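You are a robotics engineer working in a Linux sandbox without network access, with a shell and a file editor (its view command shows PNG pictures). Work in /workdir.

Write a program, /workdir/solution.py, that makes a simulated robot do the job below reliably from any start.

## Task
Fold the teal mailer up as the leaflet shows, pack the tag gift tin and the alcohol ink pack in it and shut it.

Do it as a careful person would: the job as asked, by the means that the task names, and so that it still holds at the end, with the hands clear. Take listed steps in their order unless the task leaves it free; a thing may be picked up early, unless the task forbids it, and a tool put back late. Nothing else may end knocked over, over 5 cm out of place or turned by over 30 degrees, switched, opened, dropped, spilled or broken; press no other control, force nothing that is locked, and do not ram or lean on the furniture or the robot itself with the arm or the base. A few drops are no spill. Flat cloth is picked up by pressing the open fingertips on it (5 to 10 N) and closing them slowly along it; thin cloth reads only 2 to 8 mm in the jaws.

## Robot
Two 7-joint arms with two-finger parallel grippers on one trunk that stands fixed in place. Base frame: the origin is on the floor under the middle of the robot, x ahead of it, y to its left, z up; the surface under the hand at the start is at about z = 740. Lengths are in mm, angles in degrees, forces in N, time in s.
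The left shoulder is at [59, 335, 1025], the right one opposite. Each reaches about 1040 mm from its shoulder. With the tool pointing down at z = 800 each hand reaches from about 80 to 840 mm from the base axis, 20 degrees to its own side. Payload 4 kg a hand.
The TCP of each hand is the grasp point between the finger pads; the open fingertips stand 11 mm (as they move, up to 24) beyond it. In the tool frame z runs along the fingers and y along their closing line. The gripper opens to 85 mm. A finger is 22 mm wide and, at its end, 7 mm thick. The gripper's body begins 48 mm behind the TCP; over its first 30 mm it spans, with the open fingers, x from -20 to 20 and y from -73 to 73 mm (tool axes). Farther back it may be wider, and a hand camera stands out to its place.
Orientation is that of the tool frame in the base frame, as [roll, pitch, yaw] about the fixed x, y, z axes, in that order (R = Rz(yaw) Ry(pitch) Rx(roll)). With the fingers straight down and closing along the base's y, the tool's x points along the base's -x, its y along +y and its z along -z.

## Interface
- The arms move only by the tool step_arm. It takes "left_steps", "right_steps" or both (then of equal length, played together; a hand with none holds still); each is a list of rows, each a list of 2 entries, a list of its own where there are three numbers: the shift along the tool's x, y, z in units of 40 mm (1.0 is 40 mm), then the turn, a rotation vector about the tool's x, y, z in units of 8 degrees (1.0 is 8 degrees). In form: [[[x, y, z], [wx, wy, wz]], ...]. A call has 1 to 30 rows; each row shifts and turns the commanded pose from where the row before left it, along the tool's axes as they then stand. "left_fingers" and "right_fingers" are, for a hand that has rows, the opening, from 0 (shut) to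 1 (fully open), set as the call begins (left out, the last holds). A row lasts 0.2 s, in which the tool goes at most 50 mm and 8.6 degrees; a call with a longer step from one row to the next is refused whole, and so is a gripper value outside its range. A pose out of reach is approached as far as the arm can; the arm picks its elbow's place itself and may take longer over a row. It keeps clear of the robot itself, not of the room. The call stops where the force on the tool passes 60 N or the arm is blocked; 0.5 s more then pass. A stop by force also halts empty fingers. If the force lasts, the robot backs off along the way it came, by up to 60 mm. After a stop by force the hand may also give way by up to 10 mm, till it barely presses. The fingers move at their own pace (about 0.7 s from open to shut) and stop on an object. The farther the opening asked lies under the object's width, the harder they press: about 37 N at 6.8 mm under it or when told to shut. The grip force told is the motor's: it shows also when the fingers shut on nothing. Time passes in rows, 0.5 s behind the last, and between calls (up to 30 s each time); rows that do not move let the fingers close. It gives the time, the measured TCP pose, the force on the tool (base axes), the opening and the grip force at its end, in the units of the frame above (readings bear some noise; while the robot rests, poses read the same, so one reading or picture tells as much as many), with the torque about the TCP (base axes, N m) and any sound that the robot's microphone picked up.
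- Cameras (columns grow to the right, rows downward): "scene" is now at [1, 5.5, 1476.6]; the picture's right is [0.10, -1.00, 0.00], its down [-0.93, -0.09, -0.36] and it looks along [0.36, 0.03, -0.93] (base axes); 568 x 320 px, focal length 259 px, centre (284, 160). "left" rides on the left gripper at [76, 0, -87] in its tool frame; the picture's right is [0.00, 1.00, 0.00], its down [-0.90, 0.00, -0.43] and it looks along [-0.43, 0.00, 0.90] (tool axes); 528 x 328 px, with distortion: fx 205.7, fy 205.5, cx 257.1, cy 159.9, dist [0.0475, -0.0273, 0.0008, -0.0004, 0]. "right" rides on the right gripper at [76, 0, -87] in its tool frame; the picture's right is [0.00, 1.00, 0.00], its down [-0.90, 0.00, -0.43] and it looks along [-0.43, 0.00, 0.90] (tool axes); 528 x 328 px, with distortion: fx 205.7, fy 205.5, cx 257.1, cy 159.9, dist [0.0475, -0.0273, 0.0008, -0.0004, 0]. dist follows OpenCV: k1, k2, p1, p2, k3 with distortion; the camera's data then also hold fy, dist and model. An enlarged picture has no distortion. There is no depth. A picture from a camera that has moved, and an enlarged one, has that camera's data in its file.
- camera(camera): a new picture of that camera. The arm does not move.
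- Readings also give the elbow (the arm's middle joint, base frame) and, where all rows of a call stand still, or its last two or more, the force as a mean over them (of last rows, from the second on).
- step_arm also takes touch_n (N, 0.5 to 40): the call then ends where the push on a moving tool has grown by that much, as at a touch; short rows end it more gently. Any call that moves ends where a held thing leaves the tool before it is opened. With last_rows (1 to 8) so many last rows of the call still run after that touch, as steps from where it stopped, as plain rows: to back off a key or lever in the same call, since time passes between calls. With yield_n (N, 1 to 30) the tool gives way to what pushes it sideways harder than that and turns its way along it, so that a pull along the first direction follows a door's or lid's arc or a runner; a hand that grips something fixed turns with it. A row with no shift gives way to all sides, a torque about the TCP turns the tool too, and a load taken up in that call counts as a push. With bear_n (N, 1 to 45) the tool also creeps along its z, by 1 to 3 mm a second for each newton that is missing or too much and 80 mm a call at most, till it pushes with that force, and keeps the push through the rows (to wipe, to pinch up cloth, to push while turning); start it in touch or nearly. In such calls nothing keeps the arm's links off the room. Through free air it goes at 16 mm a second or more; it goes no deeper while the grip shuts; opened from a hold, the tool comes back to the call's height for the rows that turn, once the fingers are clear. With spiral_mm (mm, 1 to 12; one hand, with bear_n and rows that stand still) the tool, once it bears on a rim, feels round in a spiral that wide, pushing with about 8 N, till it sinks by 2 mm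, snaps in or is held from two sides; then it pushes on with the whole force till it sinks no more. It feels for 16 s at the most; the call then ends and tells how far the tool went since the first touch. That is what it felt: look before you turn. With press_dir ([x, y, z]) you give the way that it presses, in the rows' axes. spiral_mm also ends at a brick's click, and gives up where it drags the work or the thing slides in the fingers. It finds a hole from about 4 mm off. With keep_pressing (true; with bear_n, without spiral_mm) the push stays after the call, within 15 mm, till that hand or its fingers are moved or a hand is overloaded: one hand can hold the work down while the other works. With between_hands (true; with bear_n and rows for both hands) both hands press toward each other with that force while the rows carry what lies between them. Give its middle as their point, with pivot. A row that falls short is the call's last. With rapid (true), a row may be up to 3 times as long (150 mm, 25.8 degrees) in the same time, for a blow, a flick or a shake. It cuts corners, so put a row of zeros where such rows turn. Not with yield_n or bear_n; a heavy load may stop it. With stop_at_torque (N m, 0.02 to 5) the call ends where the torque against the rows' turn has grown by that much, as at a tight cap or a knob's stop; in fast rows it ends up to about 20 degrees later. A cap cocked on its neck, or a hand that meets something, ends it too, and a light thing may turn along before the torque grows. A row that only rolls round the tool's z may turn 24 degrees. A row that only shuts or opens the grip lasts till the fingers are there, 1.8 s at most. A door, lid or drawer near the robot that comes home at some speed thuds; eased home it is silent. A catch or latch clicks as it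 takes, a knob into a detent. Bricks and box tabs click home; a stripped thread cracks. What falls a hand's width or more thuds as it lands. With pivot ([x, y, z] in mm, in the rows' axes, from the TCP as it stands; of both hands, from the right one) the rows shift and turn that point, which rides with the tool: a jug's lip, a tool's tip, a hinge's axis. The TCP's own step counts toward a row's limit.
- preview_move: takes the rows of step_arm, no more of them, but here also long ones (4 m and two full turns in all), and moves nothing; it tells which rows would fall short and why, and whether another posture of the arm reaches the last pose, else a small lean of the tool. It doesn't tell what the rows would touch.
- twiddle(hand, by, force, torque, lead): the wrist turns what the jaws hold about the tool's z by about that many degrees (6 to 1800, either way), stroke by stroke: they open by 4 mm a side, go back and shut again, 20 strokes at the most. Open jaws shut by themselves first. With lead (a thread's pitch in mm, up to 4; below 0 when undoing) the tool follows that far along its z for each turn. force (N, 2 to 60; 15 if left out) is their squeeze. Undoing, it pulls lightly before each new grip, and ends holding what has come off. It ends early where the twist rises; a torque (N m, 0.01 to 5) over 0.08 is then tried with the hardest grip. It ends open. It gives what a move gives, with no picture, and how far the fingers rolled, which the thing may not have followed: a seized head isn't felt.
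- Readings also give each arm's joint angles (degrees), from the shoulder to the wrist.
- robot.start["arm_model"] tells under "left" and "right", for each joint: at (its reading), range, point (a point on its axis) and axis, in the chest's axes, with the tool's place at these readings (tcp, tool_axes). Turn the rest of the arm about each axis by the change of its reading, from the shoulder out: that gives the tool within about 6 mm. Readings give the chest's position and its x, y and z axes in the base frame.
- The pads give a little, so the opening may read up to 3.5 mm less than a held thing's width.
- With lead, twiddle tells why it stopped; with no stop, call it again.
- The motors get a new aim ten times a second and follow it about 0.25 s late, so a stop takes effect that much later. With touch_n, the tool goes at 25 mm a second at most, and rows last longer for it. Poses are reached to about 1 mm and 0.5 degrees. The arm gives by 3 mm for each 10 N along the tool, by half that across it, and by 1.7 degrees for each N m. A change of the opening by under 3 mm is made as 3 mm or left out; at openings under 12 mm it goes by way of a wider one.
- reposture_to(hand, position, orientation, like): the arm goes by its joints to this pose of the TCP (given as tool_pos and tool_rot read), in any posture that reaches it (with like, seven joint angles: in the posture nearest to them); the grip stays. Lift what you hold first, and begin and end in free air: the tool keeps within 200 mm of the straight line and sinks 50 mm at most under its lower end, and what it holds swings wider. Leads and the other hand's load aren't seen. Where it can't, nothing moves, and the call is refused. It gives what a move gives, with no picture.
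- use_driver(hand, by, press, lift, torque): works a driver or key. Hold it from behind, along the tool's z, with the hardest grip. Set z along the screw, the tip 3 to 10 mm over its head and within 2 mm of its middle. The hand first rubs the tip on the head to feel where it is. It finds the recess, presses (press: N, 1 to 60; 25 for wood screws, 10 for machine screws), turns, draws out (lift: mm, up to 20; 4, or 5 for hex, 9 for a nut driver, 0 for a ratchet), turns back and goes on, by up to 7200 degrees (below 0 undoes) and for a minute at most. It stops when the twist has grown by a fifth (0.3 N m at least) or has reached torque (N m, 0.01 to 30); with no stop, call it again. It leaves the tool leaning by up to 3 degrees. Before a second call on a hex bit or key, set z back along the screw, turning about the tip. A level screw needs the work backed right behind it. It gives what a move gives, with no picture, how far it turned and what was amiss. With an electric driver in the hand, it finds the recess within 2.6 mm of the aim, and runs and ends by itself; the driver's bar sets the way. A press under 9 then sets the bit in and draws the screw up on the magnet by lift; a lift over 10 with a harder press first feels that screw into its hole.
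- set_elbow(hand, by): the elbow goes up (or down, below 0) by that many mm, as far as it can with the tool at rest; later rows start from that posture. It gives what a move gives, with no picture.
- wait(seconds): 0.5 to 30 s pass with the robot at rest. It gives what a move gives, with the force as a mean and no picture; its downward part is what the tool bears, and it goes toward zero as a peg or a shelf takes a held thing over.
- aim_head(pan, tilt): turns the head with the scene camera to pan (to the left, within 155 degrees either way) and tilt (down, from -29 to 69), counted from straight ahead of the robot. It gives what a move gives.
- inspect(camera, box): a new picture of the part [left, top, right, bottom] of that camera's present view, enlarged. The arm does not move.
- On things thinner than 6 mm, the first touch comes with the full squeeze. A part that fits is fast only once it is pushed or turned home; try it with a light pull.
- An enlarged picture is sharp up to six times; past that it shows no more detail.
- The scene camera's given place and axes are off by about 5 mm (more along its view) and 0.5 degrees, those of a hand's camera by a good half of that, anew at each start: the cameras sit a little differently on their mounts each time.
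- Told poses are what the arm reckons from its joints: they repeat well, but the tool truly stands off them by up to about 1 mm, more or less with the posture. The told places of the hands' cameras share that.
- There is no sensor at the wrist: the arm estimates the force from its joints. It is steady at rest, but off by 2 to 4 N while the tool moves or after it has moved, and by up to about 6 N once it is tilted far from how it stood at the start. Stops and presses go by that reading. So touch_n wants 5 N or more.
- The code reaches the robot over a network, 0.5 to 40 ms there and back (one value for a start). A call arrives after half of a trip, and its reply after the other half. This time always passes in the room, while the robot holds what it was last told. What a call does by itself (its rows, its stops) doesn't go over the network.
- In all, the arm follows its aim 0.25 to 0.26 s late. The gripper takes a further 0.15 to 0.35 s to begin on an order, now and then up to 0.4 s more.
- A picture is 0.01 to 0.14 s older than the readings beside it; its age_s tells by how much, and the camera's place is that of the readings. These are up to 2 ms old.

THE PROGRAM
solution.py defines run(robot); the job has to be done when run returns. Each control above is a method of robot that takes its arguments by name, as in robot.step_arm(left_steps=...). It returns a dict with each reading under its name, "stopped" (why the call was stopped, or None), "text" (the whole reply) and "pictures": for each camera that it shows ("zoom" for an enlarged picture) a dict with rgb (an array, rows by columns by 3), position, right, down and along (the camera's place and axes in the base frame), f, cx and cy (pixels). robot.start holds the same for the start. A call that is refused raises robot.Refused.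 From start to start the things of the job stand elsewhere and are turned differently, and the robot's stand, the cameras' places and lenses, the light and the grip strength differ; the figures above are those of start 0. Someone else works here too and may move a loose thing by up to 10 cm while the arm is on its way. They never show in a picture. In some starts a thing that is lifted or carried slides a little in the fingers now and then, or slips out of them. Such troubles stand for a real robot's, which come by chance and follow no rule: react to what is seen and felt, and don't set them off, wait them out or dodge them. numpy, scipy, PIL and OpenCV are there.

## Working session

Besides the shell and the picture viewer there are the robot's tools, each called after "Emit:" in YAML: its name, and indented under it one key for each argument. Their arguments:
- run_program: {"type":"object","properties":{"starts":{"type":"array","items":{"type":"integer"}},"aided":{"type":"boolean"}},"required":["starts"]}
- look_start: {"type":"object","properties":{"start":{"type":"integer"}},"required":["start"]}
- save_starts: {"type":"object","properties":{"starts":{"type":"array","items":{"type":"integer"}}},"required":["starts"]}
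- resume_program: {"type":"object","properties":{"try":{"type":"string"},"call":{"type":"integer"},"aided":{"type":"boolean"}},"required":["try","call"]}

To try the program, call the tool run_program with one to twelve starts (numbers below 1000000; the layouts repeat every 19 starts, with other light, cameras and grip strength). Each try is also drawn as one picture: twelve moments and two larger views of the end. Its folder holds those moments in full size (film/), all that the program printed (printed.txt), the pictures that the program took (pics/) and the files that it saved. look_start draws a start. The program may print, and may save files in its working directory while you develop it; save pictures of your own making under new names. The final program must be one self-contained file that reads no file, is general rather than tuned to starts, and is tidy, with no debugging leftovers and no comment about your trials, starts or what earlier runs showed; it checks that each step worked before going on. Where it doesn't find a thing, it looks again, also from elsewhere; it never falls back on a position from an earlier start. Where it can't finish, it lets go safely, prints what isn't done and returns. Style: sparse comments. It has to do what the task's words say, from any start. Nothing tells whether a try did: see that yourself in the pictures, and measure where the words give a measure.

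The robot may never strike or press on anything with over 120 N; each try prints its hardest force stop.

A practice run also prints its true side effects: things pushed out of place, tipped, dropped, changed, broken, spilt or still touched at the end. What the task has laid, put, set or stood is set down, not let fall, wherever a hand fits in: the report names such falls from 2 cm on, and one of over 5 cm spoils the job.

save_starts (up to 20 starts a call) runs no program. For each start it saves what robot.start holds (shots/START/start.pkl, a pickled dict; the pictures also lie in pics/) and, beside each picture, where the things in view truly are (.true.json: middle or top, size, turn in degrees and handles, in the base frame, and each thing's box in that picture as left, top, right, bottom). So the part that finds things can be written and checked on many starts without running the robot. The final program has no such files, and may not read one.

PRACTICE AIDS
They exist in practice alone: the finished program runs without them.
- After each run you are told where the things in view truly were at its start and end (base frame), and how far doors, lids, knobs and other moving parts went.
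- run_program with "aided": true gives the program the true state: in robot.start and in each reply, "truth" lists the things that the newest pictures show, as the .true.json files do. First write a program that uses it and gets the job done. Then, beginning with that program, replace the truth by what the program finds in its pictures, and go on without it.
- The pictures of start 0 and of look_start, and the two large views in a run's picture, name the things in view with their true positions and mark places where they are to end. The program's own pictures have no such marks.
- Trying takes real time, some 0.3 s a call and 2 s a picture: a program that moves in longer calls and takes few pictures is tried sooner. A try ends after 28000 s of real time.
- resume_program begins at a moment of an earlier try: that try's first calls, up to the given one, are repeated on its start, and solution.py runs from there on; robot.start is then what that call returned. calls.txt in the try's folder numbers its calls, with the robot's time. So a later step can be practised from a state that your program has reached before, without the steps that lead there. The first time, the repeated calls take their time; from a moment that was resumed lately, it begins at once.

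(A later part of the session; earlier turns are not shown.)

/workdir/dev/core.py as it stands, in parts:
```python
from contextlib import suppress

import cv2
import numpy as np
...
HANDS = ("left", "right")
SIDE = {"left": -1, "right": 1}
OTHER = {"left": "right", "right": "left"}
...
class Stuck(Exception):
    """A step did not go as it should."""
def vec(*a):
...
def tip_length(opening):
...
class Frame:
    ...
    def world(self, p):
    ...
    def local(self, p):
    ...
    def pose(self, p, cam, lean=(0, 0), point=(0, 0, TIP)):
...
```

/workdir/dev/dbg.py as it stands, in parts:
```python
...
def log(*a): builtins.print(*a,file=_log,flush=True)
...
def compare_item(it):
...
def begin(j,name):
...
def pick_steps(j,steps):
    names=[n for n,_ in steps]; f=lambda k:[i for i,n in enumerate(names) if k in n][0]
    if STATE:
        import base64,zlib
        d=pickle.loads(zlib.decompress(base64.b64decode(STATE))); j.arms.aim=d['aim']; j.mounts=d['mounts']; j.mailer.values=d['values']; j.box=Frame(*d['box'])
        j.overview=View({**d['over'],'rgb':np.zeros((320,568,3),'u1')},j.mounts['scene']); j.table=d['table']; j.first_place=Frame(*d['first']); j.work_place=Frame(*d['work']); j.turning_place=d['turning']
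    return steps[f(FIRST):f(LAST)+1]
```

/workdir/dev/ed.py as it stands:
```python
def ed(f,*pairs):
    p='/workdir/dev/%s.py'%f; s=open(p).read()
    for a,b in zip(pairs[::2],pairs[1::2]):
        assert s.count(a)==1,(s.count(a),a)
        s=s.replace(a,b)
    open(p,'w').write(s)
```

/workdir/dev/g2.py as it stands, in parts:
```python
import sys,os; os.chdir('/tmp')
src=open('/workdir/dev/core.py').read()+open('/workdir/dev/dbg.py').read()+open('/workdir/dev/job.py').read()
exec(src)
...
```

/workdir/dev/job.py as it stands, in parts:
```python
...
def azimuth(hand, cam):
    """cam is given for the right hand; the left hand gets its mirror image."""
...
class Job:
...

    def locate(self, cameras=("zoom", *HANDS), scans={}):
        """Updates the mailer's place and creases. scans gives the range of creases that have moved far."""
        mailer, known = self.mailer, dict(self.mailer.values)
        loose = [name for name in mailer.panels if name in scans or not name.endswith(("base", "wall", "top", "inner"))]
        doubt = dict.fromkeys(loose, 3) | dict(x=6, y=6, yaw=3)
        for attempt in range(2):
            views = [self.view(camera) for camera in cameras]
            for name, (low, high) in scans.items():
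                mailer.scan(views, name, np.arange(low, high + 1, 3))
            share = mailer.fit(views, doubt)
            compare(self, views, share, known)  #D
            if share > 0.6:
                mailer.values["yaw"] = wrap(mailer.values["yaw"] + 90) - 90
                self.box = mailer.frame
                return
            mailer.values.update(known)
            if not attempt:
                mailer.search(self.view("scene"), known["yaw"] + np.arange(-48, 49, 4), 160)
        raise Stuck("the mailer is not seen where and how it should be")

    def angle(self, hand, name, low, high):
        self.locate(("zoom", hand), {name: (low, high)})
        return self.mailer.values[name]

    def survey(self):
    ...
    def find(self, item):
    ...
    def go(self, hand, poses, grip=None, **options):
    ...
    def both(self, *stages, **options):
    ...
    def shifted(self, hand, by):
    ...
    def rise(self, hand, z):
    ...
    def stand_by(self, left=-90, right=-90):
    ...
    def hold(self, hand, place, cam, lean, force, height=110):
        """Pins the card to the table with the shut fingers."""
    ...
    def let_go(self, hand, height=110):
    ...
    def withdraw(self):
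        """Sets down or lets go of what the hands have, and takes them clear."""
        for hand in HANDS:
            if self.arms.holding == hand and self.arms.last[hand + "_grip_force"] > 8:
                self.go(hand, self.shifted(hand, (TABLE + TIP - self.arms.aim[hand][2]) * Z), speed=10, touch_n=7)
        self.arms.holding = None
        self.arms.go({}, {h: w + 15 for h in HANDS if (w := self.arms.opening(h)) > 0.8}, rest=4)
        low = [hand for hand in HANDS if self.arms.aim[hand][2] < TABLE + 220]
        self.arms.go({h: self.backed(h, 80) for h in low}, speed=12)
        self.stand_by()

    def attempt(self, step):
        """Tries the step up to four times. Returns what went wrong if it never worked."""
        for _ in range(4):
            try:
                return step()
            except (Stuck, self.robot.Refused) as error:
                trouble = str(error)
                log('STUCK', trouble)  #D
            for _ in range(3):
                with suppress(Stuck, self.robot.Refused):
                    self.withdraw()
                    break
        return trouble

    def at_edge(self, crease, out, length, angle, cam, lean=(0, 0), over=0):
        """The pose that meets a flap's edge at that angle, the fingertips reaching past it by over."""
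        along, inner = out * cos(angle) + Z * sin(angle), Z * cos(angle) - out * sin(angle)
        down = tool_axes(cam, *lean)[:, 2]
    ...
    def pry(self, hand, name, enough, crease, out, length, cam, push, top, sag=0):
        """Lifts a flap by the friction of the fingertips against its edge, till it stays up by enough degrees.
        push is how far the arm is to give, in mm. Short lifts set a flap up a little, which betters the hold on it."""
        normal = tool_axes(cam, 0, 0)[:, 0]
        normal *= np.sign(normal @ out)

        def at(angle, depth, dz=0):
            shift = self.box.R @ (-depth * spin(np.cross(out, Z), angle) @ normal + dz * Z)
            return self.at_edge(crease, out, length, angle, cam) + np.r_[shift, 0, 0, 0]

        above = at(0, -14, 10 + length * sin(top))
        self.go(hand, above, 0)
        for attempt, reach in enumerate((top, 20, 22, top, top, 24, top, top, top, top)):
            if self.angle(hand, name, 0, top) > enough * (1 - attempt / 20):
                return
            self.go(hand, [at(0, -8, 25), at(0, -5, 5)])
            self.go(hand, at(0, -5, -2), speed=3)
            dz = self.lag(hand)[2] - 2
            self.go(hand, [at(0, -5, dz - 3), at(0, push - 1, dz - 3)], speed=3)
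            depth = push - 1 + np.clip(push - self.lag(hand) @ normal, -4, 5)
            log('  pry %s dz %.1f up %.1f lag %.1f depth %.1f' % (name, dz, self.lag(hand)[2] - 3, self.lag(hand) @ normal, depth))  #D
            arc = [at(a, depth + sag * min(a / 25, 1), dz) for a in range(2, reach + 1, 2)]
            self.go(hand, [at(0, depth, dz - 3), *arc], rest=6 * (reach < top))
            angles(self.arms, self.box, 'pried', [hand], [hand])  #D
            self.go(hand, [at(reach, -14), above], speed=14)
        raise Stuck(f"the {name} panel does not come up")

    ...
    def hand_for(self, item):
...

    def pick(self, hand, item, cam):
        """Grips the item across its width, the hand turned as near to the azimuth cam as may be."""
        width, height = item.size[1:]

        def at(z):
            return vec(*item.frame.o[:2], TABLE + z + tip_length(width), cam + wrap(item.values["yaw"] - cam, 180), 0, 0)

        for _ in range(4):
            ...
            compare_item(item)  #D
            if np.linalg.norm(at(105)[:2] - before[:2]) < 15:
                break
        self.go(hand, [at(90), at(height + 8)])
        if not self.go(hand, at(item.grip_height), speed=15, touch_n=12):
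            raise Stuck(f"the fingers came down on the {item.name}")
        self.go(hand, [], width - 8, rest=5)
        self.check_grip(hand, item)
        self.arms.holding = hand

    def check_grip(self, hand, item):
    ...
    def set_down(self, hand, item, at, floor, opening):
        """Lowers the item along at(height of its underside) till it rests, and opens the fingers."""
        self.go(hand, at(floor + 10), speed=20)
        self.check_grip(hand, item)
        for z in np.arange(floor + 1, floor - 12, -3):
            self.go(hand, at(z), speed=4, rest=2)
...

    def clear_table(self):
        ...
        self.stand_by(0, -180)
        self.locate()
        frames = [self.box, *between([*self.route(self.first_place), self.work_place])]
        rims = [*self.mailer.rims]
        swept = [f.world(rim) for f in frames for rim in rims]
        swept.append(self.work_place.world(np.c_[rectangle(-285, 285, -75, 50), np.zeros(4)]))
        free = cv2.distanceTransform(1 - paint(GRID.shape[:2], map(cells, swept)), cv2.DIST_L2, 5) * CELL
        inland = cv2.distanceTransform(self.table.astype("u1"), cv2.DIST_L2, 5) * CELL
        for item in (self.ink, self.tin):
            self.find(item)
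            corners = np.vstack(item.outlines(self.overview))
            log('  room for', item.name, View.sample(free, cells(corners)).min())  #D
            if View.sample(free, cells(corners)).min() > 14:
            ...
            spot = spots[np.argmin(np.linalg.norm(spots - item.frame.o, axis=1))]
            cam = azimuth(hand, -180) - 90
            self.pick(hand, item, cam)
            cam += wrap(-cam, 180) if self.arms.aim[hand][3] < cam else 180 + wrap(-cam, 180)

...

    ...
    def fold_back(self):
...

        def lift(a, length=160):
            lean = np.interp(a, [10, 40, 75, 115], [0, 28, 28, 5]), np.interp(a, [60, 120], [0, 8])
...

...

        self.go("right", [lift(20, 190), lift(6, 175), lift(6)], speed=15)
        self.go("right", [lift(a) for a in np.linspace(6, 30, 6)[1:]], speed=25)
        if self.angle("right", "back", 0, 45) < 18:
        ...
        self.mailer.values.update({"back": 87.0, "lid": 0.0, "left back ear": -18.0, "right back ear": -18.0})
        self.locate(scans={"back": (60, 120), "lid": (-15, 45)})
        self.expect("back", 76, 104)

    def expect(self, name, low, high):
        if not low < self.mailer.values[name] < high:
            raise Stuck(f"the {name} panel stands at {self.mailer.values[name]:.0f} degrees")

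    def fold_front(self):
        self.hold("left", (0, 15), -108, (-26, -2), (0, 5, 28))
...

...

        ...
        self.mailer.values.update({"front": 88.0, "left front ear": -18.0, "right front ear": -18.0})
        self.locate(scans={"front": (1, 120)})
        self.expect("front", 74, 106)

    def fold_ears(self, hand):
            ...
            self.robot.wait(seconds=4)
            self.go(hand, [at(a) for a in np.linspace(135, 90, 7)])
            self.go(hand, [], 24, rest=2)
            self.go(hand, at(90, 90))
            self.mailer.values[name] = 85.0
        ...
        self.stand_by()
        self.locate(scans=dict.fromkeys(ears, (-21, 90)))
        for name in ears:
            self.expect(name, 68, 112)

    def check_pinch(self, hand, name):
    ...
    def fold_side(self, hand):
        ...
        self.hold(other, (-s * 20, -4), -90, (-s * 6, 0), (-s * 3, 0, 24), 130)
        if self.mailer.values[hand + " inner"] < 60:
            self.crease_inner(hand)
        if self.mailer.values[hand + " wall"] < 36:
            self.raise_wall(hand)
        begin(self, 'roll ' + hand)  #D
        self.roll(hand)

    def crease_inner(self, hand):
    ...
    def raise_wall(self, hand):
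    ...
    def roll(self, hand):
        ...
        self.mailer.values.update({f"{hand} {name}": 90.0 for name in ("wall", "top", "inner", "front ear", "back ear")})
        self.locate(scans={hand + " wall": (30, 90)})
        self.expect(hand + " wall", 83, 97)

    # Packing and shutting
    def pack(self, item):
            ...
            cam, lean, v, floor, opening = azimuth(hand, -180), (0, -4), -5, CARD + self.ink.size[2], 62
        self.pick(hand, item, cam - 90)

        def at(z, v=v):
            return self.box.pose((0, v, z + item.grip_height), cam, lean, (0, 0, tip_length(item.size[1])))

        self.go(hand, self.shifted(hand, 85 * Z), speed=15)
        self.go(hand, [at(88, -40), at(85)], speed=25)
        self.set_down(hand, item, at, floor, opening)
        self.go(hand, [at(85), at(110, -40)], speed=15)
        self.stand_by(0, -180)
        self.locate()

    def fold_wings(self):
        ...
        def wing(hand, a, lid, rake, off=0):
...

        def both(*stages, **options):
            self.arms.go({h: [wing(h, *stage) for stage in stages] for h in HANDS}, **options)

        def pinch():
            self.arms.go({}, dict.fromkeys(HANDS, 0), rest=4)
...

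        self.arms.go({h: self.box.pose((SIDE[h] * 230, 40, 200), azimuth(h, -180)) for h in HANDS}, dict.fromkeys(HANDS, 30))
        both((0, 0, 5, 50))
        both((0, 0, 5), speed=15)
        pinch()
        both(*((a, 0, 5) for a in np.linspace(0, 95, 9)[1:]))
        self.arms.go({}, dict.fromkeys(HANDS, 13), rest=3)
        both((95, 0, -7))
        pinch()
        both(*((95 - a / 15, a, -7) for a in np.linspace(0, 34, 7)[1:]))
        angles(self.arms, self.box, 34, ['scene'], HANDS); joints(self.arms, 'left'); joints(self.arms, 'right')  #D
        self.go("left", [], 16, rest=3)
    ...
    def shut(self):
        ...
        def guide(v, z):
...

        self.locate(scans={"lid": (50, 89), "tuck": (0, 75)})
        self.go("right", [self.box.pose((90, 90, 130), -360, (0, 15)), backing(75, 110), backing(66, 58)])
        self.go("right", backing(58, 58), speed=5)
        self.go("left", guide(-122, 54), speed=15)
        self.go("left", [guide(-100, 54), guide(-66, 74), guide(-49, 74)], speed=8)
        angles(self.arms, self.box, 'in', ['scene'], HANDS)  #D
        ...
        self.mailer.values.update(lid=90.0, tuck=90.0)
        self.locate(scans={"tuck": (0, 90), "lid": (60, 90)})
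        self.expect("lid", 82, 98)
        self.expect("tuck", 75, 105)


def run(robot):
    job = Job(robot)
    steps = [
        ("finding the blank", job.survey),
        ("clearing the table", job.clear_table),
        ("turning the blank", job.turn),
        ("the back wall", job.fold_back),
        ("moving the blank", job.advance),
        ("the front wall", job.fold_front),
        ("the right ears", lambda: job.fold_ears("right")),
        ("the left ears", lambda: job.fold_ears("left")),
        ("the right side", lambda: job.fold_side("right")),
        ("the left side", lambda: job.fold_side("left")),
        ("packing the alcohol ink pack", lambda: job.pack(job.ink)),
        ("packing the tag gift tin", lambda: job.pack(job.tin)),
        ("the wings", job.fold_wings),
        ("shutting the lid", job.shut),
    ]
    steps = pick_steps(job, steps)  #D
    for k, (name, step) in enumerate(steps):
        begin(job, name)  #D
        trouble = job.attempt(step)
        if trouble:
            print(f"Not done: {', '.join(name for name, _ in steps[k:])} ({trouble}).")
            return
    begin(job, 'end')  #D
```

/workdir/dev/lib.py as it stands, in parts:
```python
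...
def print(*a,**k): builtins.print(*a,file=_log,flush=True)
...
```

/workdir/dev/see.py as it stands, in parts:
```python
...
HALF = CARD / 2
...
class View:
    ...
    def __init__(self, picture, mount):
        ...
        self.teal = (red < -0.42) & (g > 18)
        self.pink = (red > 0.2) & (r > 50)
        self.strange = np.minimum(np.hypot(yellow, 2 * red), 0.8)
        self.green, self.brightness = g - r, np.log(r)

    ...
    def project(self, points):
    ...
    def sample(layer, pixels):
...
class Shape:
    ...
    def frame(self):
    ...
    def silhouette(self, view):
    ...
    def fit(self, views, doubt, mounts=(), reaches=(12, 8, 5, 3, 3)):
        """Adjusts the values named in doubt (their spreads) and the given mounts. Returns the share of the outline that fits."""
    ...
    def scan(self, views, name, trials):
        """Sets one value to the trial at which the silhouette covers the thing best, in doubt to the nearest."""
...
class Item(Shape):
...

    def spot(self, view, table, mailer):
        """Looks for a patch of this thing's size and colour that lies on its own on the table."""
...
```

```bash
cd /workdir; grep -E "^==|  V[0-9]+ |STUCK|item" runs/075_start5/log.txt | tail -32 | cut -c1-130; python3 - <<'EOF'
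import glob,re
for run in sorted(glob.glob('/workdir/runs/0[78]*')):
    try: L=open(run+'/log.txt').read().split('\n')
    except: continue
    step='';p=None
    for l in L:
        if l.startswith('=='): step=l[3:].split(' t=')[0]
        m=re.match(r'  V(\d+) t=(\d+) q([\d.]+) \((-?\d+) (-?\d+) (-?[\d.]+)\)',l)
        if m:
            q=(float(m[4]),float(m[5]),float(m[6]))
            if p and step not in('turning the blank','moving the blank') and (abs(q[0]-p[0])>9 or abs(q[1]-p[1])>9 or float(m[3])<.7): print(run[-11:],step,'V'+m[1],m[3],p,q)
            p=q
EOF
```

```text
  V35 t=472 q0.93 (472 6 -86.1) err 0 1 -0.1
  V36 t=484 q0.92 (472 6 -86.0) err 0 1 -0.0 ROW=18/19
  V37 t=493 q0.94 (472 6 -86.1) err -0 1 -0.1 ROW=47/47
  V38 t=552 q0.34 (473 -24 -84.4) err -2 30 -0.4 BW=80 LID=6/-1 TF=7/0 LLW=-5/-0 RFE=90/85 RBE=90/84 RLW=-3/1 ROW=30/50 RWT=90/11
  V39 t=552 q0.81 (476 -53 -84.1) err 1 1 -0.1 BW=86 LID=2/-1 TF=0/0 LLW=-0/-0 RLW=2/1 ROW=48/50
STUCK the right wall panel stands at 48 degrees
  V40 t=567 q0.66 (474 -53 -84.4) err -1 1 -0.4 FW=82/87 LFE=84/68 LBE=86/67 ROW=43
  V41 t=612 q0.92 (476 -62 -84.9) err 0 2 0.1 ROW=90/90
== the left side t=612.5
  V42 t=624 q0.90 (476 -62 -85.0) err 0 2 0.0
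  V43 t=631 q0.92 (477 -62 -84.6) err 1 1 0.4
  V44 t=644 q0.90 (477 -62 -84.3) err 1 2 0.7 FW=87/88 LIW=15/16
  V45 t=657 q0.87 (477 -62 -84.1) err 1 1 0.9 LFE=84/79 LBE=86/79 LWT=10/12 LIW=93/91
  V46 t=658 q0.88 (477 -62 -84.1) err 1 1 0.9
  V47 t=670 q0.86 (477 -62 -84.1) err 1 1 0.9 LOW=18/18
  V48 t=679 q0.85 (477 -62 -84.3) err 1 1 0.7 LOW=45/45
  V49 t=741 q0.78 (477 -52 -86.3) err 1 1 -0.3 LFE=90 LBE=90 LWT=90/12 RWT=90/86
STUCK the left wall panel stands at 48 degrees
  V50 t=754 q0.73 (477 -51 -86.2) err 1 2 -0.2 LFE=90/86
  V51 t=807 q0.93 (477 -40 -85.1) err -0 1 -0.1 LOW=89/90
== packing the alcohol ink pack t=806.7
  item alcohol ink pack [ 488.2 -339.2] -0 err [1.2 0.8] -0
  V52 t=833 q0.89 (477 -39 -85.3) err 0 2 -0.3
== packing the tag gift tin t=832.9
  item tag gift tin [541.5 351. ] 79 err [0.5 1. ] 0
  V53 t=856 q0.13 (477 -45 -92.2) err 4 57 0.8
  V54 t=856 q0.87 (475 -101 -92.4) err 2 1 0.6
== the wings t=856.3
== shutting the lid t=908.7
  V55 t=909 q0.88 (475 -99 -91.4) err -0 1 0.6 BW=91/91 LID=82/80 TF=23/25 LLW=88/88 RLW=88/88 RIW=90/95
  V56 t=945 q0.90 (478 -99 -92.7) err 1 2 0.3 LID=88/92 TF=88/88
== end t=945.1
072_start10 the right side V26 0.57 (467.0, 5.0, -89.6) (465.0, 0.0, -89.4)
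072_start10 the right side V27 0.67 (465.0, 0.0, -89.4) (464.0, 1.0, -89.4)
073_start10 the right side V3 0.69 (464.0, 0.0, -88.4) (464.0, 1.0, -88.6)
073_start10 the right side V6 0.60 (465.0, -0.0, -88.9) (465.0, -1.0, -88.7)
073_start10 the right side V7 0.56 (465.0, -1.0, -88.7) (466.0, 1.0, -89.0)
074_start10 the left side V16 0.89 (469.0, -1.0, -88.6) (469.0, 9.0, -86.9)
074_start10 shutting the lid V19 0.69 (470.0, 9.0, -87.1) (472.0, 12.0, -88.2)
/075_start0 the right side V34 0.93 (468.0, 3.0, -88.5) (468.0, -15.0, -89.6)
/075_start0 the left side V42 0.85 (469.0, -16.0, -89.1) (464.0, -0.0, -87.5)
/075_start1 the right side V35 0.89 (473.0, 3.0, -87.2) (476.0, -10.0, -88.2)
/075_start1 the right side V39 0.88 (477.0, -16.0, -88.2) (477.0, -28.0, -88.6)
/075_start2 the right side V32 0.92 (467.0, 0.0, -89.5) (469.0, -21.0, -91.1)
/075_start2 the left side V39 0.67 (470.0, -22.0, -90.6) (470.0, -22.0, -90.6)
/075_start2 the left side V40 0.83 (470.0, -22.0, -90.6) (465.0, -8.0, -89.2)
/075_start2 the left side V42 0.65 (466.0, -7.0, -89.2) (466.0, -8.0, -89.1)
/075_start2 the left side V43 0.64 (466.0, -8.0, -89.1) (466.0, -7.0, -89.3)
/075_start3 the right side V38 0.31 (471.0, 5.0, -86.5) (472.0, -24.0, -84.9)
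/075_start3 the right side V39 0.78 (472.0, -24.0, -84.9) (476.0, -64.0, -84.8)
/075_start3 the right side V40 0.61 (476.0, -64.0, -84.8) (476.0, -64.0, -84.5)
/075_start3 the left side V49 0.72 (478.0, -67.0, -84.8) (481.0, -55.0, -83.7)
/075_start3 the left side V50 0.62 (481.0, -55.0, -83.7) (480.0, -54.0, -84.0)
/075_start3 the left side V51 0.89 (480.0, -54.0, -84.0) (483.0, -41.0, -82.6)
/075_start5 the right side V38 0.34 (472.0, 6.0, -86.1) (473.0, -24.0, -84.4)
/075_start5 the right side V39 0.81 (473.0, -24.0, -84.4) (476.0, -53.0, -84.1)
/075_start5 the right side V40 0.66 (476.0, -53.0, -84.1) (474.0, -53.0, -84.4)
/075_start5 the left side V49 0.78 (477.0, -62.0, -84.3) (477.0, -52.0, -86.3)
/075_start5 the left side V51 0.93 (477.0, -51.0, -86.2) (477.0, -40.0, -85.1)
/075_start5 packing the tag gift tin V53 0.13 (477.0, -39.0, -85.3) (477.0, -45.0, -92.2)
/075_start5 packing the tag gift tin V54 0.87 (477.0, -45.0, -92.2) (475.0, -101.0, -92.4)
/075_start7 the right side V33 0.86 (473.0, 1.0, -89.3) (475.0, -16.0, -90.6)
/075_start7 the right side V34 0.66 (475.0, -16.0, -90.6) (475.0, -17.0, -90.3)
/075_start7 the right side V35 0.82 (475.0, -17.0, -90.3) (477.0, -37.0, -91.5)
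/075_start7 the right side V36 0.66 (477.0, -37.0, -91.5) (477.0, -39.0, -91.2)
/075_start7 the right side V37 0.82 (477.0, -39.0, -91.2) (482.0, -57.0, -94.9)
/075_start7 the right side V38 0.67 (482.0, -57.0, -94.9) (482.0, -59.0, -94.4)
/075_start7 the right side V39 0.81 (482.0, -59.0, -94.4) (486.0, -78.0, -98.4)
/077_start7 the left side V13 0.69 (476.0, -2.0, -89.5) (477.0, -2.0, -89.7)
/080_start1 the left side V40 0.67 (474.0, -1.0, -87.4) (473.0, -2.0, -86.9)
/080_start1 the left side V41 0.68 (473.0, -2.0, -86.9) (473.0, -2.0, -86.6)
080_start12 the left side V45 0.65 (461.0, 3.0, -87.2) (461.0, 4.0, -87.4)
/080_start6 the left side V44 0.69 (467.0, -7.0, -90.6) (468.0, -8.0, -90.3)
/080_start9 shutting the lid V49 0.55 (517.0, 10.0, -88.0) (519.0, 13.0, -89.2)
/080_start9 shutting the lid V50 0.67 (519.0, 13.0, -89.2) (518.0, 10.0, -90.2)
/081_start8  V2 0.04 (478.0, 4.0, -90.5) (326.0, -95.0, -138.0)
```

```bash
cd /workdir; cat > /tmp/e.py <<'EOF'
import sys; sys.path.insert(0,'dev')
from ed import ed
ed('see','''        self.pink = (red > 0.2) & (r > 50)
''','''        self.pink = (red > 0.2) & (r > 50)
        self.pale = ~self.teal & (r > 30)
''')
ed('job',
'''    def locate(self, cameras=("zoom", *HANDS), scans={}):
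        """Updates the mailer's place and creases. scans gives the range of creases that have moved far."""
        mailer, known = self.mailer, dict(self.mailer.values)
''','''    def locate(self, cameras=("zoom", *HANDS), scans=None):
        """Updates the mailer's place and creases. scans gives the range of creases that may have moved far."""
        mailer, known, scans = self.mailer, dict(self.mailer.values), scans or {}
''',
'''        doubt = dict.fromkeys(loose, 3) | dict(x=6, y=6, yaw=3)
''','''        place = dict(x=6, y=6, yaw=3)
''',
'''            for name, (low, high) in scans.items():
                mailer.scan(views, name, np.arange(low, high + 1, 3))
            share = mailer.fit(views, doubt)
''','''            mailer.fit(views, place, reaches=(12, 8, 5))
            for name, (low, high) in scans.items():
                mailer.scan(views, name, np.arange(low, high + 1, 3))
            share = mailer.fit(views, dict.fromkeys(loose, 3) | place)
''',
'''if share > 0.6:''','''if share > 0.52:''',
'''        self.locate(("zoom", hand), {name: (low, high)})
        return self.mailer.values[name]
''','''        """Measures a crease while the other hand holds the mailer."""
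        before = self.box
        self.locate(("zoom", hand), {name: (low, high)})
        if np.linalg.norm(self.box.o - before.o) > 20:
            raise Stuck("the mailer has got away")
        return self.mailer.values[name]

    def expect(self, name, low, high):
        if not low < self.mailer.values[name] < high:
            raise Stuck(f"the {name} panel stands at {self.mailer.values[name]:.0f} degrees")

    def check(self, goals):
        if goals:
            self.locate(scans=dict.fromkeys(goals, (-21, 120)))
        for name, bounds in goals.items():
            self.expect(name, *bounds)

    def contains(self, item):
        view = self.view("zoom")
        mouth = self.box.world(np.mgrid[-80:80:2, -50:50:2, 68:69][..., 0].T)
        area = 4 * view.sample(view.pink if item is self.tin else view.pale, view.project(mouth)).sum()
        log('  contains', item.name, round(area / item.size[0] / item.size[1], 2))  #D
        return area > item.size[0] * item.size[1] / 4
''',
'''    def expect(self, name, low, high):
        if not low < self.mailer.values[name] < high:
            raise Stuck(f"the {name} panel stands at {self.mailer.values[name]:.0f} degrees")

    def fold_front(self):''','''    def fold_front(self):''',
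'''    def attempt(self, step):
        """Tries the step up to four times. Returns what went wrong if it never worked."""
        for _ in range(4):
            try:
                return step()
''','''    def attempt(self, step, goals):
        """Tries the step till the creases stand within their goals. Returns what went wrong if they never do."""
        for _ in range(5):
            try:
                step()
                return self.check(goals)
''',
'''                    self.withdraw()
                    break
        return trouble
''','''                    self.withdraw()
                    break
            if goals:
                with suppress(Stuck):
                    return self.check(goals)
        return trouble
''',
'''self.angle(hand, name, 0, top) >''','''self.angle(hand, name, 0, max(top, self.mailer.values[name] + 15)) >''',
# pick
'''    def pick(self, hand, item, cam):
        """Grips the item across its width, the hand turned as near to the azimuth cam as may be."""
        width, height = item.size[1:]
''','''    def pick(self, hand, item):
        """Grips the item across its width, once a look from close by shows it between the fingers."""
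        (width, height), cam = item.size[1:], azimuth(hand, -180) - 90
''',
'''        for _ in range(4):
            before = at(105)
            self.go(hand, before, 85)
''','''        for _ in range(6):
            self.rise(hand, 90)
            before = at(105)
            self.go(hand, before, 85)
''',
'''            if np.linalg.norm(at(105)[:2] - before[:2]) < 15:
                break
        self.go(hand, [at(90), at(height + 8)])
''','''            if np.linalg.norm(at(105)[:2] - before[:2]) < 15:
                self.go(hand, [at(90), at(height + 8)])
                if item.stays(self.view(hand)):
                    break
        else:
            raise Stuck(f"the {item.name} does not lie still")
''',
'''        self.go(hand, at(floor + 10), speed=20)
        self.check_grip(hand, item)
''','''        self.check_grip(hand, item)
''',
'''            cam = azimuth(hand, -180) - 90
            self.pick(hand, item, cam)
''','''            self.pick(hand, item)
            cam = azimuth(hand, -180) - 90
''',
# back
'''        self.stand_by()
        self.hold("left", (27, 20), -90, (-15, 0), (-1, -2, 20))
        self.go("right", self.box.pose((150, 200, 100), -109))
        self.pry("right", "back", 5, vec(97, 56.5, HALF), Y, 164.7, -109, 4.5, 40, 1)

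        def lift''','''        def lift''',
'''        self.go("right", [lift(20, 190), lift(6, 175), lift(6)], speed=15)
''','''        self.stand_by()
        self.hold("left", (27, 20), -90, (-15, 0), (-1, -2, 20))
        self.go("right", self.box.pose((150, 200, 100), -109))
        self.pry("right", "back", 5, vec(97, 56.5, HALF), Y, 164.7, -109, 4.5, 40, 1)
        self.go("right", [lift(20, 190), lift(6, 175), lift(6)], speed=15)
''',
'''        self.locate(scans={"back": (60, 120), "lid": (-15, 45)})
        self.expect("back", 76, 104)
''','',
'''        self.locate(scans={"front": (1, 120)})
        self.expect("front", 74, 106)
''','',
'''            self.go(hand, [at(a) for a in np.linspace(135, 90, 7)])
''','''            self.go(hand, [at(a) for a in np.linspace(135, 90, 7)])
            self.check_pinch(hand, name)
''',
'''        self.locate(scans=dict.fromkeys(ears, (-21, 90)))
        for name in ears:
            self.expect(name, 68, 112)
''','',
'''        if self.mailer.values[hand + " inner"] < 60:
            self.crease_inner(hand)
        if self.mailer.values[hand + " wall"] < 36:
            self.raise_wall(hand)
''','''        if self.mailer.values[hand + " wall"] < 36:
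            if self.mailer.values[hand + " inner"] < 60:
                self.crease_inner(hand)
            self.raise_wall(hand)
''',
'''        self.locate(scans={hand + " wall": (30, 90)})
        self.expect(hand + " wall", 83, 97)
''','',
'''        self.find(item)
        hand = self.hand_for(item)
        if item is self.ink:''','''        self.locate()
        if self.contains(item):
            return
        self.find(item)
        hand = self.hand_for(item)
        if item is self.ink:''',
'''        self.pick(hand, item, cam - 90)

        def at(z, v=v):
            return self.box.pose((0, v, z + item.grip_height), cam, lean, (0, 0, tip_length(item.size[1])))

        self.go(hand, self.shifted(hand, 85 * Z), speed=15)
        self.go(hand, [at(88, -40), at(85)], speed=25)
        self.set_down(hand, item, at, floor, opening)
        self.go(hand, [at(85), at(110, -40)], speed=15)
        self.stand_by(0, -180)
        self.locate()
''','''
        def at(z, u=0, v=v):
            return self.box.pose((u, v, z + item.grip_height), cam, lean, (0, 0, tip_length(item.size[1])))

        self.pick(hand, item)
        beside = at(88, self.box.local(item.frame.o)[0], -40)
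        self.go(hand, self.shifted(hand, 85 * Z), speed=15)
        self.go(hand, beside, speed=25)
        for _ in range(4):
            before = self.box
            self.go(hand, at(88, v=-40), speed=25)
            self.locate(("zoom", OTHER[hand]))
            self.check_grip(hand, item)
            if np.linalg.norm(self.box.o - before.o) < 15:
                self.go(hand, at(85), speed=25)
                if self.go(hand, at(floor + 10), speed=20, touch_n=9):
                    break
                self.go(hand, at(85), speed=15)
        else:
            self.go(hand, [at(88, v=-40), beside], speed=25)
            raise Stuck(f"something is in the way of the {item.name}")
        self.set_down(hand, item, at, floor, opening)
        self.go(hand, [at(85), at(110, v=-40)], speed=15)
        self.stand_by(0, -180)
        self.locate()
        if not self.contains(item):
            raise Stuck(f"the {item.name} is not in the box")
''',
# wings
'''        def both(*stages, **options):
            self.arms.go({h: [wing(h, *stage) for stage in stages] for h in HANDS}, **options)
''','''        def both(*stages, **options):
            self.arms.go({h: [wing(h, *stage) for stage in stages] for h in HANDS}, **options)
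''',
'''        both((0, 0, 5, 50))
        both((0, 0, 5), speed=15)
        pinch()
        both(*((a, 0, 5) for a in np.linspace(0, 95, 9)[1:]))
        self.arms.go({}, dict.fromkeys(HANDS, 13), rest=3)
        both((95, 0, -7))
        pinch()
        both(*((95 - a / 15, a, -7) for a in np.linspace(0, 34, 7)[1:]))
''','''        self.arms.go({h: wing(h, turns[h], tilt, 5, 50) for h in HANDS})
        self.arms.go({h: wing(h, turns[h], tilt, 5) for h in HANDS}, speed=15)
        pinch()
        self.arms.go({h: [wing(h, a, tilt, 5) for a in np.linspace(turns[h], 95, 9)[1:]] for h in HANDS})
        self.arms.go({}, dict.fromkeys(HANDS, 13), rest=3)
        self.arms.go({h: wing(h, 95, tilt, -7) for h in HANDS})
        pinch()
        self.arms.go({h: [wing(h, 95 - a / 15, a, -7) for a in np.linspace(tilt, 34, 7)[1:]] for h in HANDS})
''',
'''        def both(*stages, **options):
            self.arms.go({h: [wing(h, *stage) for stage in stages] for h in HANDS}, **options)

''','',
'''        self.arms.go({h: self.box.pose((SIDE[h] * 230, 40, 200)''','''        self.expect("lid", -15, 35)
        tilt = max(self.mailer.values["lid"] - 2, 0)
        turns = {h: max(self.mailer.values[h + " wing"] - 2, 0) for h in HANDS}
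        self.arms.go({h: self.box.pose((SIDE[h] * 230, 40, 200)''',
'''        self.locate(scans={"lid": (50, 89), "tuck": (0, 75)})
        self.go("right", [''','''        self.go("right", [''',
'''        self.go("left", guide(-122, 54), speed=15)
''','''        self.go("left", [self.box.pose((0, -150, 80), -90), guide(-122, 54)], speed=15)
''',
'''        self.locate(scans={"tuck": (0, 90), "lid": (60, 90)})
        self.expect("lid", 82, 98)
        self.expect("tuck", 75, 105)
''','',
)
s=open('dev/job.py').read()
s=s[:s.index('def run(robot):')]+'''def run(robot):
    job = Job(robot)
    any_angle = (-180, 180)
    steps = [
        ("finding the blank", job.survey, {}),
        ("clearing the table", job.clear_table, {}),
        ("turning the blank", job.turn, {}),
        ("the back wall", job.fold_back, {"back": (76, 104), "lid": any_angle}),
        ("moving the blank", job.advance, {}),
        ("the front wall", job.fold_front, {"front": (74, 106)}),
        *((f"the {h} ears", partial(job.fold_ears, h), {h + " back ear": (68, 112), h + " front ear": (68, 112)}) for h in HANDS[::-1]),
        *((f"the {h} side", partial(job.fold_side, h), {h + " wall": (83, 97), h + " inner": any_angle}) for h in HANDS[::-1]),
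        *((f"packing the {item.name}", partial(job.pack, item), {}) for item in (job.ink, job.tin)),
        ("the wings", job.fold_wings, {"lid": (55, 98), "tuck": (8, 105), "left wing": (70, 110), "right wing": (70, 110)}),
        ("shutting the lid", job.shut, {"tuck": (75, 105), "lid": (82, 98)}),
    ]
    steps = pick_steps(job, steps)  #D
    for k, (name, step, goals) in enumerate(steps):
        begin(job, name)  #D
        trouble = job.attempt(step, goals)
        if trouble:
            print(f"Not done: {', '.join(left[0] for left in steps[k:])} ({trouble}).")
            return
    begin(job, 'end')  #D
'''
open('dev/job.py','w').write(s)
ed('core','from contextlib import suppress\n','from contextlib import suppress\nfrom functools import partial\n')
ed('dbg','names=[n for n,_ in steps]','names=[n[0] for n in steps]')
ed('see','''    def spot(self, view, table, mailer):''','''    def stays(self, view):
        """Whether the thing still fills its place in the picture."""
        log('  stays %.2f' % (1 - view.wood[self.silhouette(view) > 0].mean()))  #D
        return view.wood[self.silhouette(view) > 0].mean() < 0.2

    def spot(self, view, table, mailer):''')
EOF
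python3 /tmp/e.py; dev/mk; grep -n "def fold_back" -A32 dev/job.py | head -50
```

```text
437:    def fold_back(self):
438-        def lift(a, length=160):
439-            lean = np.interp(a, [10, 40, 75, 115], [0, 28, 28, 5]), np.interp(a, [60, 120], [0, 8])
440-            return self.at_edge(vec(101, 56.5, HALF), Y, length, a, -90, lean, np.interp(a, [6, 12, 80, 110], [14, 15, 15, 30]))
441-
442-        def bend(a):
443-            u, length, lean = (np.interp(a, (108, 122, 132), k) for k in ((101, 55, 40), (130, 100, 62), (8, 24, 14)))
444-            return self.at_edge(vec(u, 56.5, HALF), Y, length, a, -90, (9, lean))
445-
446-        self.stand_by()
447-        self.hold("left", (27, 20), -90, (-15, 0), (-1, -2, 20))
448-        self.go("right", self.box.pose((150, 200, 100), -109))
449-        self.pry("right", "back", 5, vec(97, 56.5, HALF), Y, 164.7, -109, 4.5, 40, 1)
450-        self.go("right", [lift(20, 190), lift(6, 175), lift(6)], speed=15)
451-        self.go("right", [lift(a) for a in np.linspace(6, 30, 6)[1:]], speed=25)
452-        if self.angle("right", "back", 0, 45) < 18:
453-            raise Stuck("the back wall slipped off the finger")
454-        self.go("right", [lift(a) for a in (*np.linspace(30, 74, 6)[1:], *np.linspace(74, 22, 6))], speed=25)
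455-        self.mailer.values["back"] = 35.0
456-        self.let_go("left", 120)
457-        self.locate(("zoom", "left"), {"back": (15, 60)})
458-        self.hold("left", (-195, -10), -90, (-15, 0), (0, 0, 20))
459-        self.go("right", [lift(a) for a in np.linspace(22, 108, 11)[1:]], speed=25)
460-        self.go("right", [bend(a) for a in (*np.linspace(108, 132, 5), *np.linspace(134, 155, 11))], speed=15, rest=4)
461-        angles(self.arms, self.box, 'over', ['right'], ['right'])  #D
462-        self.robot.wait(seconds=10)
463-        self.go("right", [*map(bend, np.linspace(150, 108, 8)), *map(lift, (100, 90, 78)), lift(78, 190)], speed=25)
464-        self.go("right", self.box.pose((190, 150, 170), -90))
465-        self.let_go("left", 130)
466-        self.stand_by()
467-        self.mailer.values.update({"back": 87.0, "lid": 0.0, "left back ear": -18.0, "right back ear": -18.0})
468-
469-    def fold_front(self):
```

```bash
cd /workdir; cat > /tmp/e.py <<'EOF'
import sys; sys.path.insert(0,'dev')
from ed import ed
ed('job','''        self.hold("left", (27, 20), -90, (-15, 0), (-1, -2, 20))
        self.go("right", self.box.pose((150, 200, 100), -109))
        self.pry("right", "back", 5, vec(97, 56.5, HALF), Y, 164.7, -109, 4.5, 40, 1)
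        self.go("right", [lift(20, 190), lift(6, 175), lift(6)], speed=15)
        self.go("right", [lift(a) for a in np.linspace(6, 30, 6)[1:]], speed=25)
        if self.angle("right", "back", 0, 45) < 18:
            raise Stuck("the back wall slipped off the finger")
        self.go("right", [lift(a) for a in (*np.linspace(30, 74, 6)[1:], *np.linspace(74, 22, 6))], speed=25)
        self.mailer.values["back"] = 35.0
        self.let_go("left", 120)
        self.locate(("zoom", "left"), {"back": (15, 60)})
        self.hold(''','''        if self.mailer.values["back"] < 28:
            self.hold("left", (27, 20), -90, (-15, 0), (-1, -2, 20))
            self.go("right", self.box.pose((150, 200, 100), -109))
            self.pry("right", "back", 5, vec(97, 56.5, HALF), Y, 164.7, -109, 4.5, 40, 1)
            self.go("right", [lift(20, 190), lift(6, 175), lift(6)], speed=15)
            self.go("right", [lift(a) for a in np.linspace(6, 30, 6)[1:]], speed=25)
            if self.angle("right", "back", 0, 45) < 18:
                raise Stuck("the back wall slipped off the finger")
            self.go("right", [lift(a) for a in (*np.linspace(30, 74, 6)[1:], *np.linspace(74, 22, 6))], speed=25)
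            self.mailer.values["back"] = 35.0
            self.let_go("left", 120)
            self.locate(("zoom", "left"), {"back": (15, 60)})
        else:
            self.go("right", [self.box.pose((210, 200, 100), -90), lift(22, 190)])
        self.hold(''',
'''np.linspace(22, 108, 11)[1:]]''','''np.linspace(22, 108, 11)]''',
'"left wing": (70, 110), "right wing": (70, 110)','"left wing": (45, 135), "right wing": (45, 135)',
'''                if item.stays(self.view(hand)):
                    break
''','''                if item.stays(self.view(hand)):
                    compare_item(item)  #D
                    break
''')
ed('see','''        log('  stays %.2f' % (1 - view.wood[self.silhouette(view) > 0].mean()))  #D
        return view.wood[self.silhouette(view) > 0].mean() < 0.2
''','''        before = self.frame.o
        share = self.fit([view], dict(x=10, y=10, yaw=8))
        log('  stays %.2f q%.2f' % (1 - view.wood[self.silhouette(view) > 0].mean(), share), self.frame.o - before)  #D
        return view.wood[self.silhouette(view) > 0].mean() < 0.2 and np.linalg.norm(self.frame.o - before) < 7
''')
EOF
python3 /tmp/e.py; dev/mk
```

```text
(no output)
```

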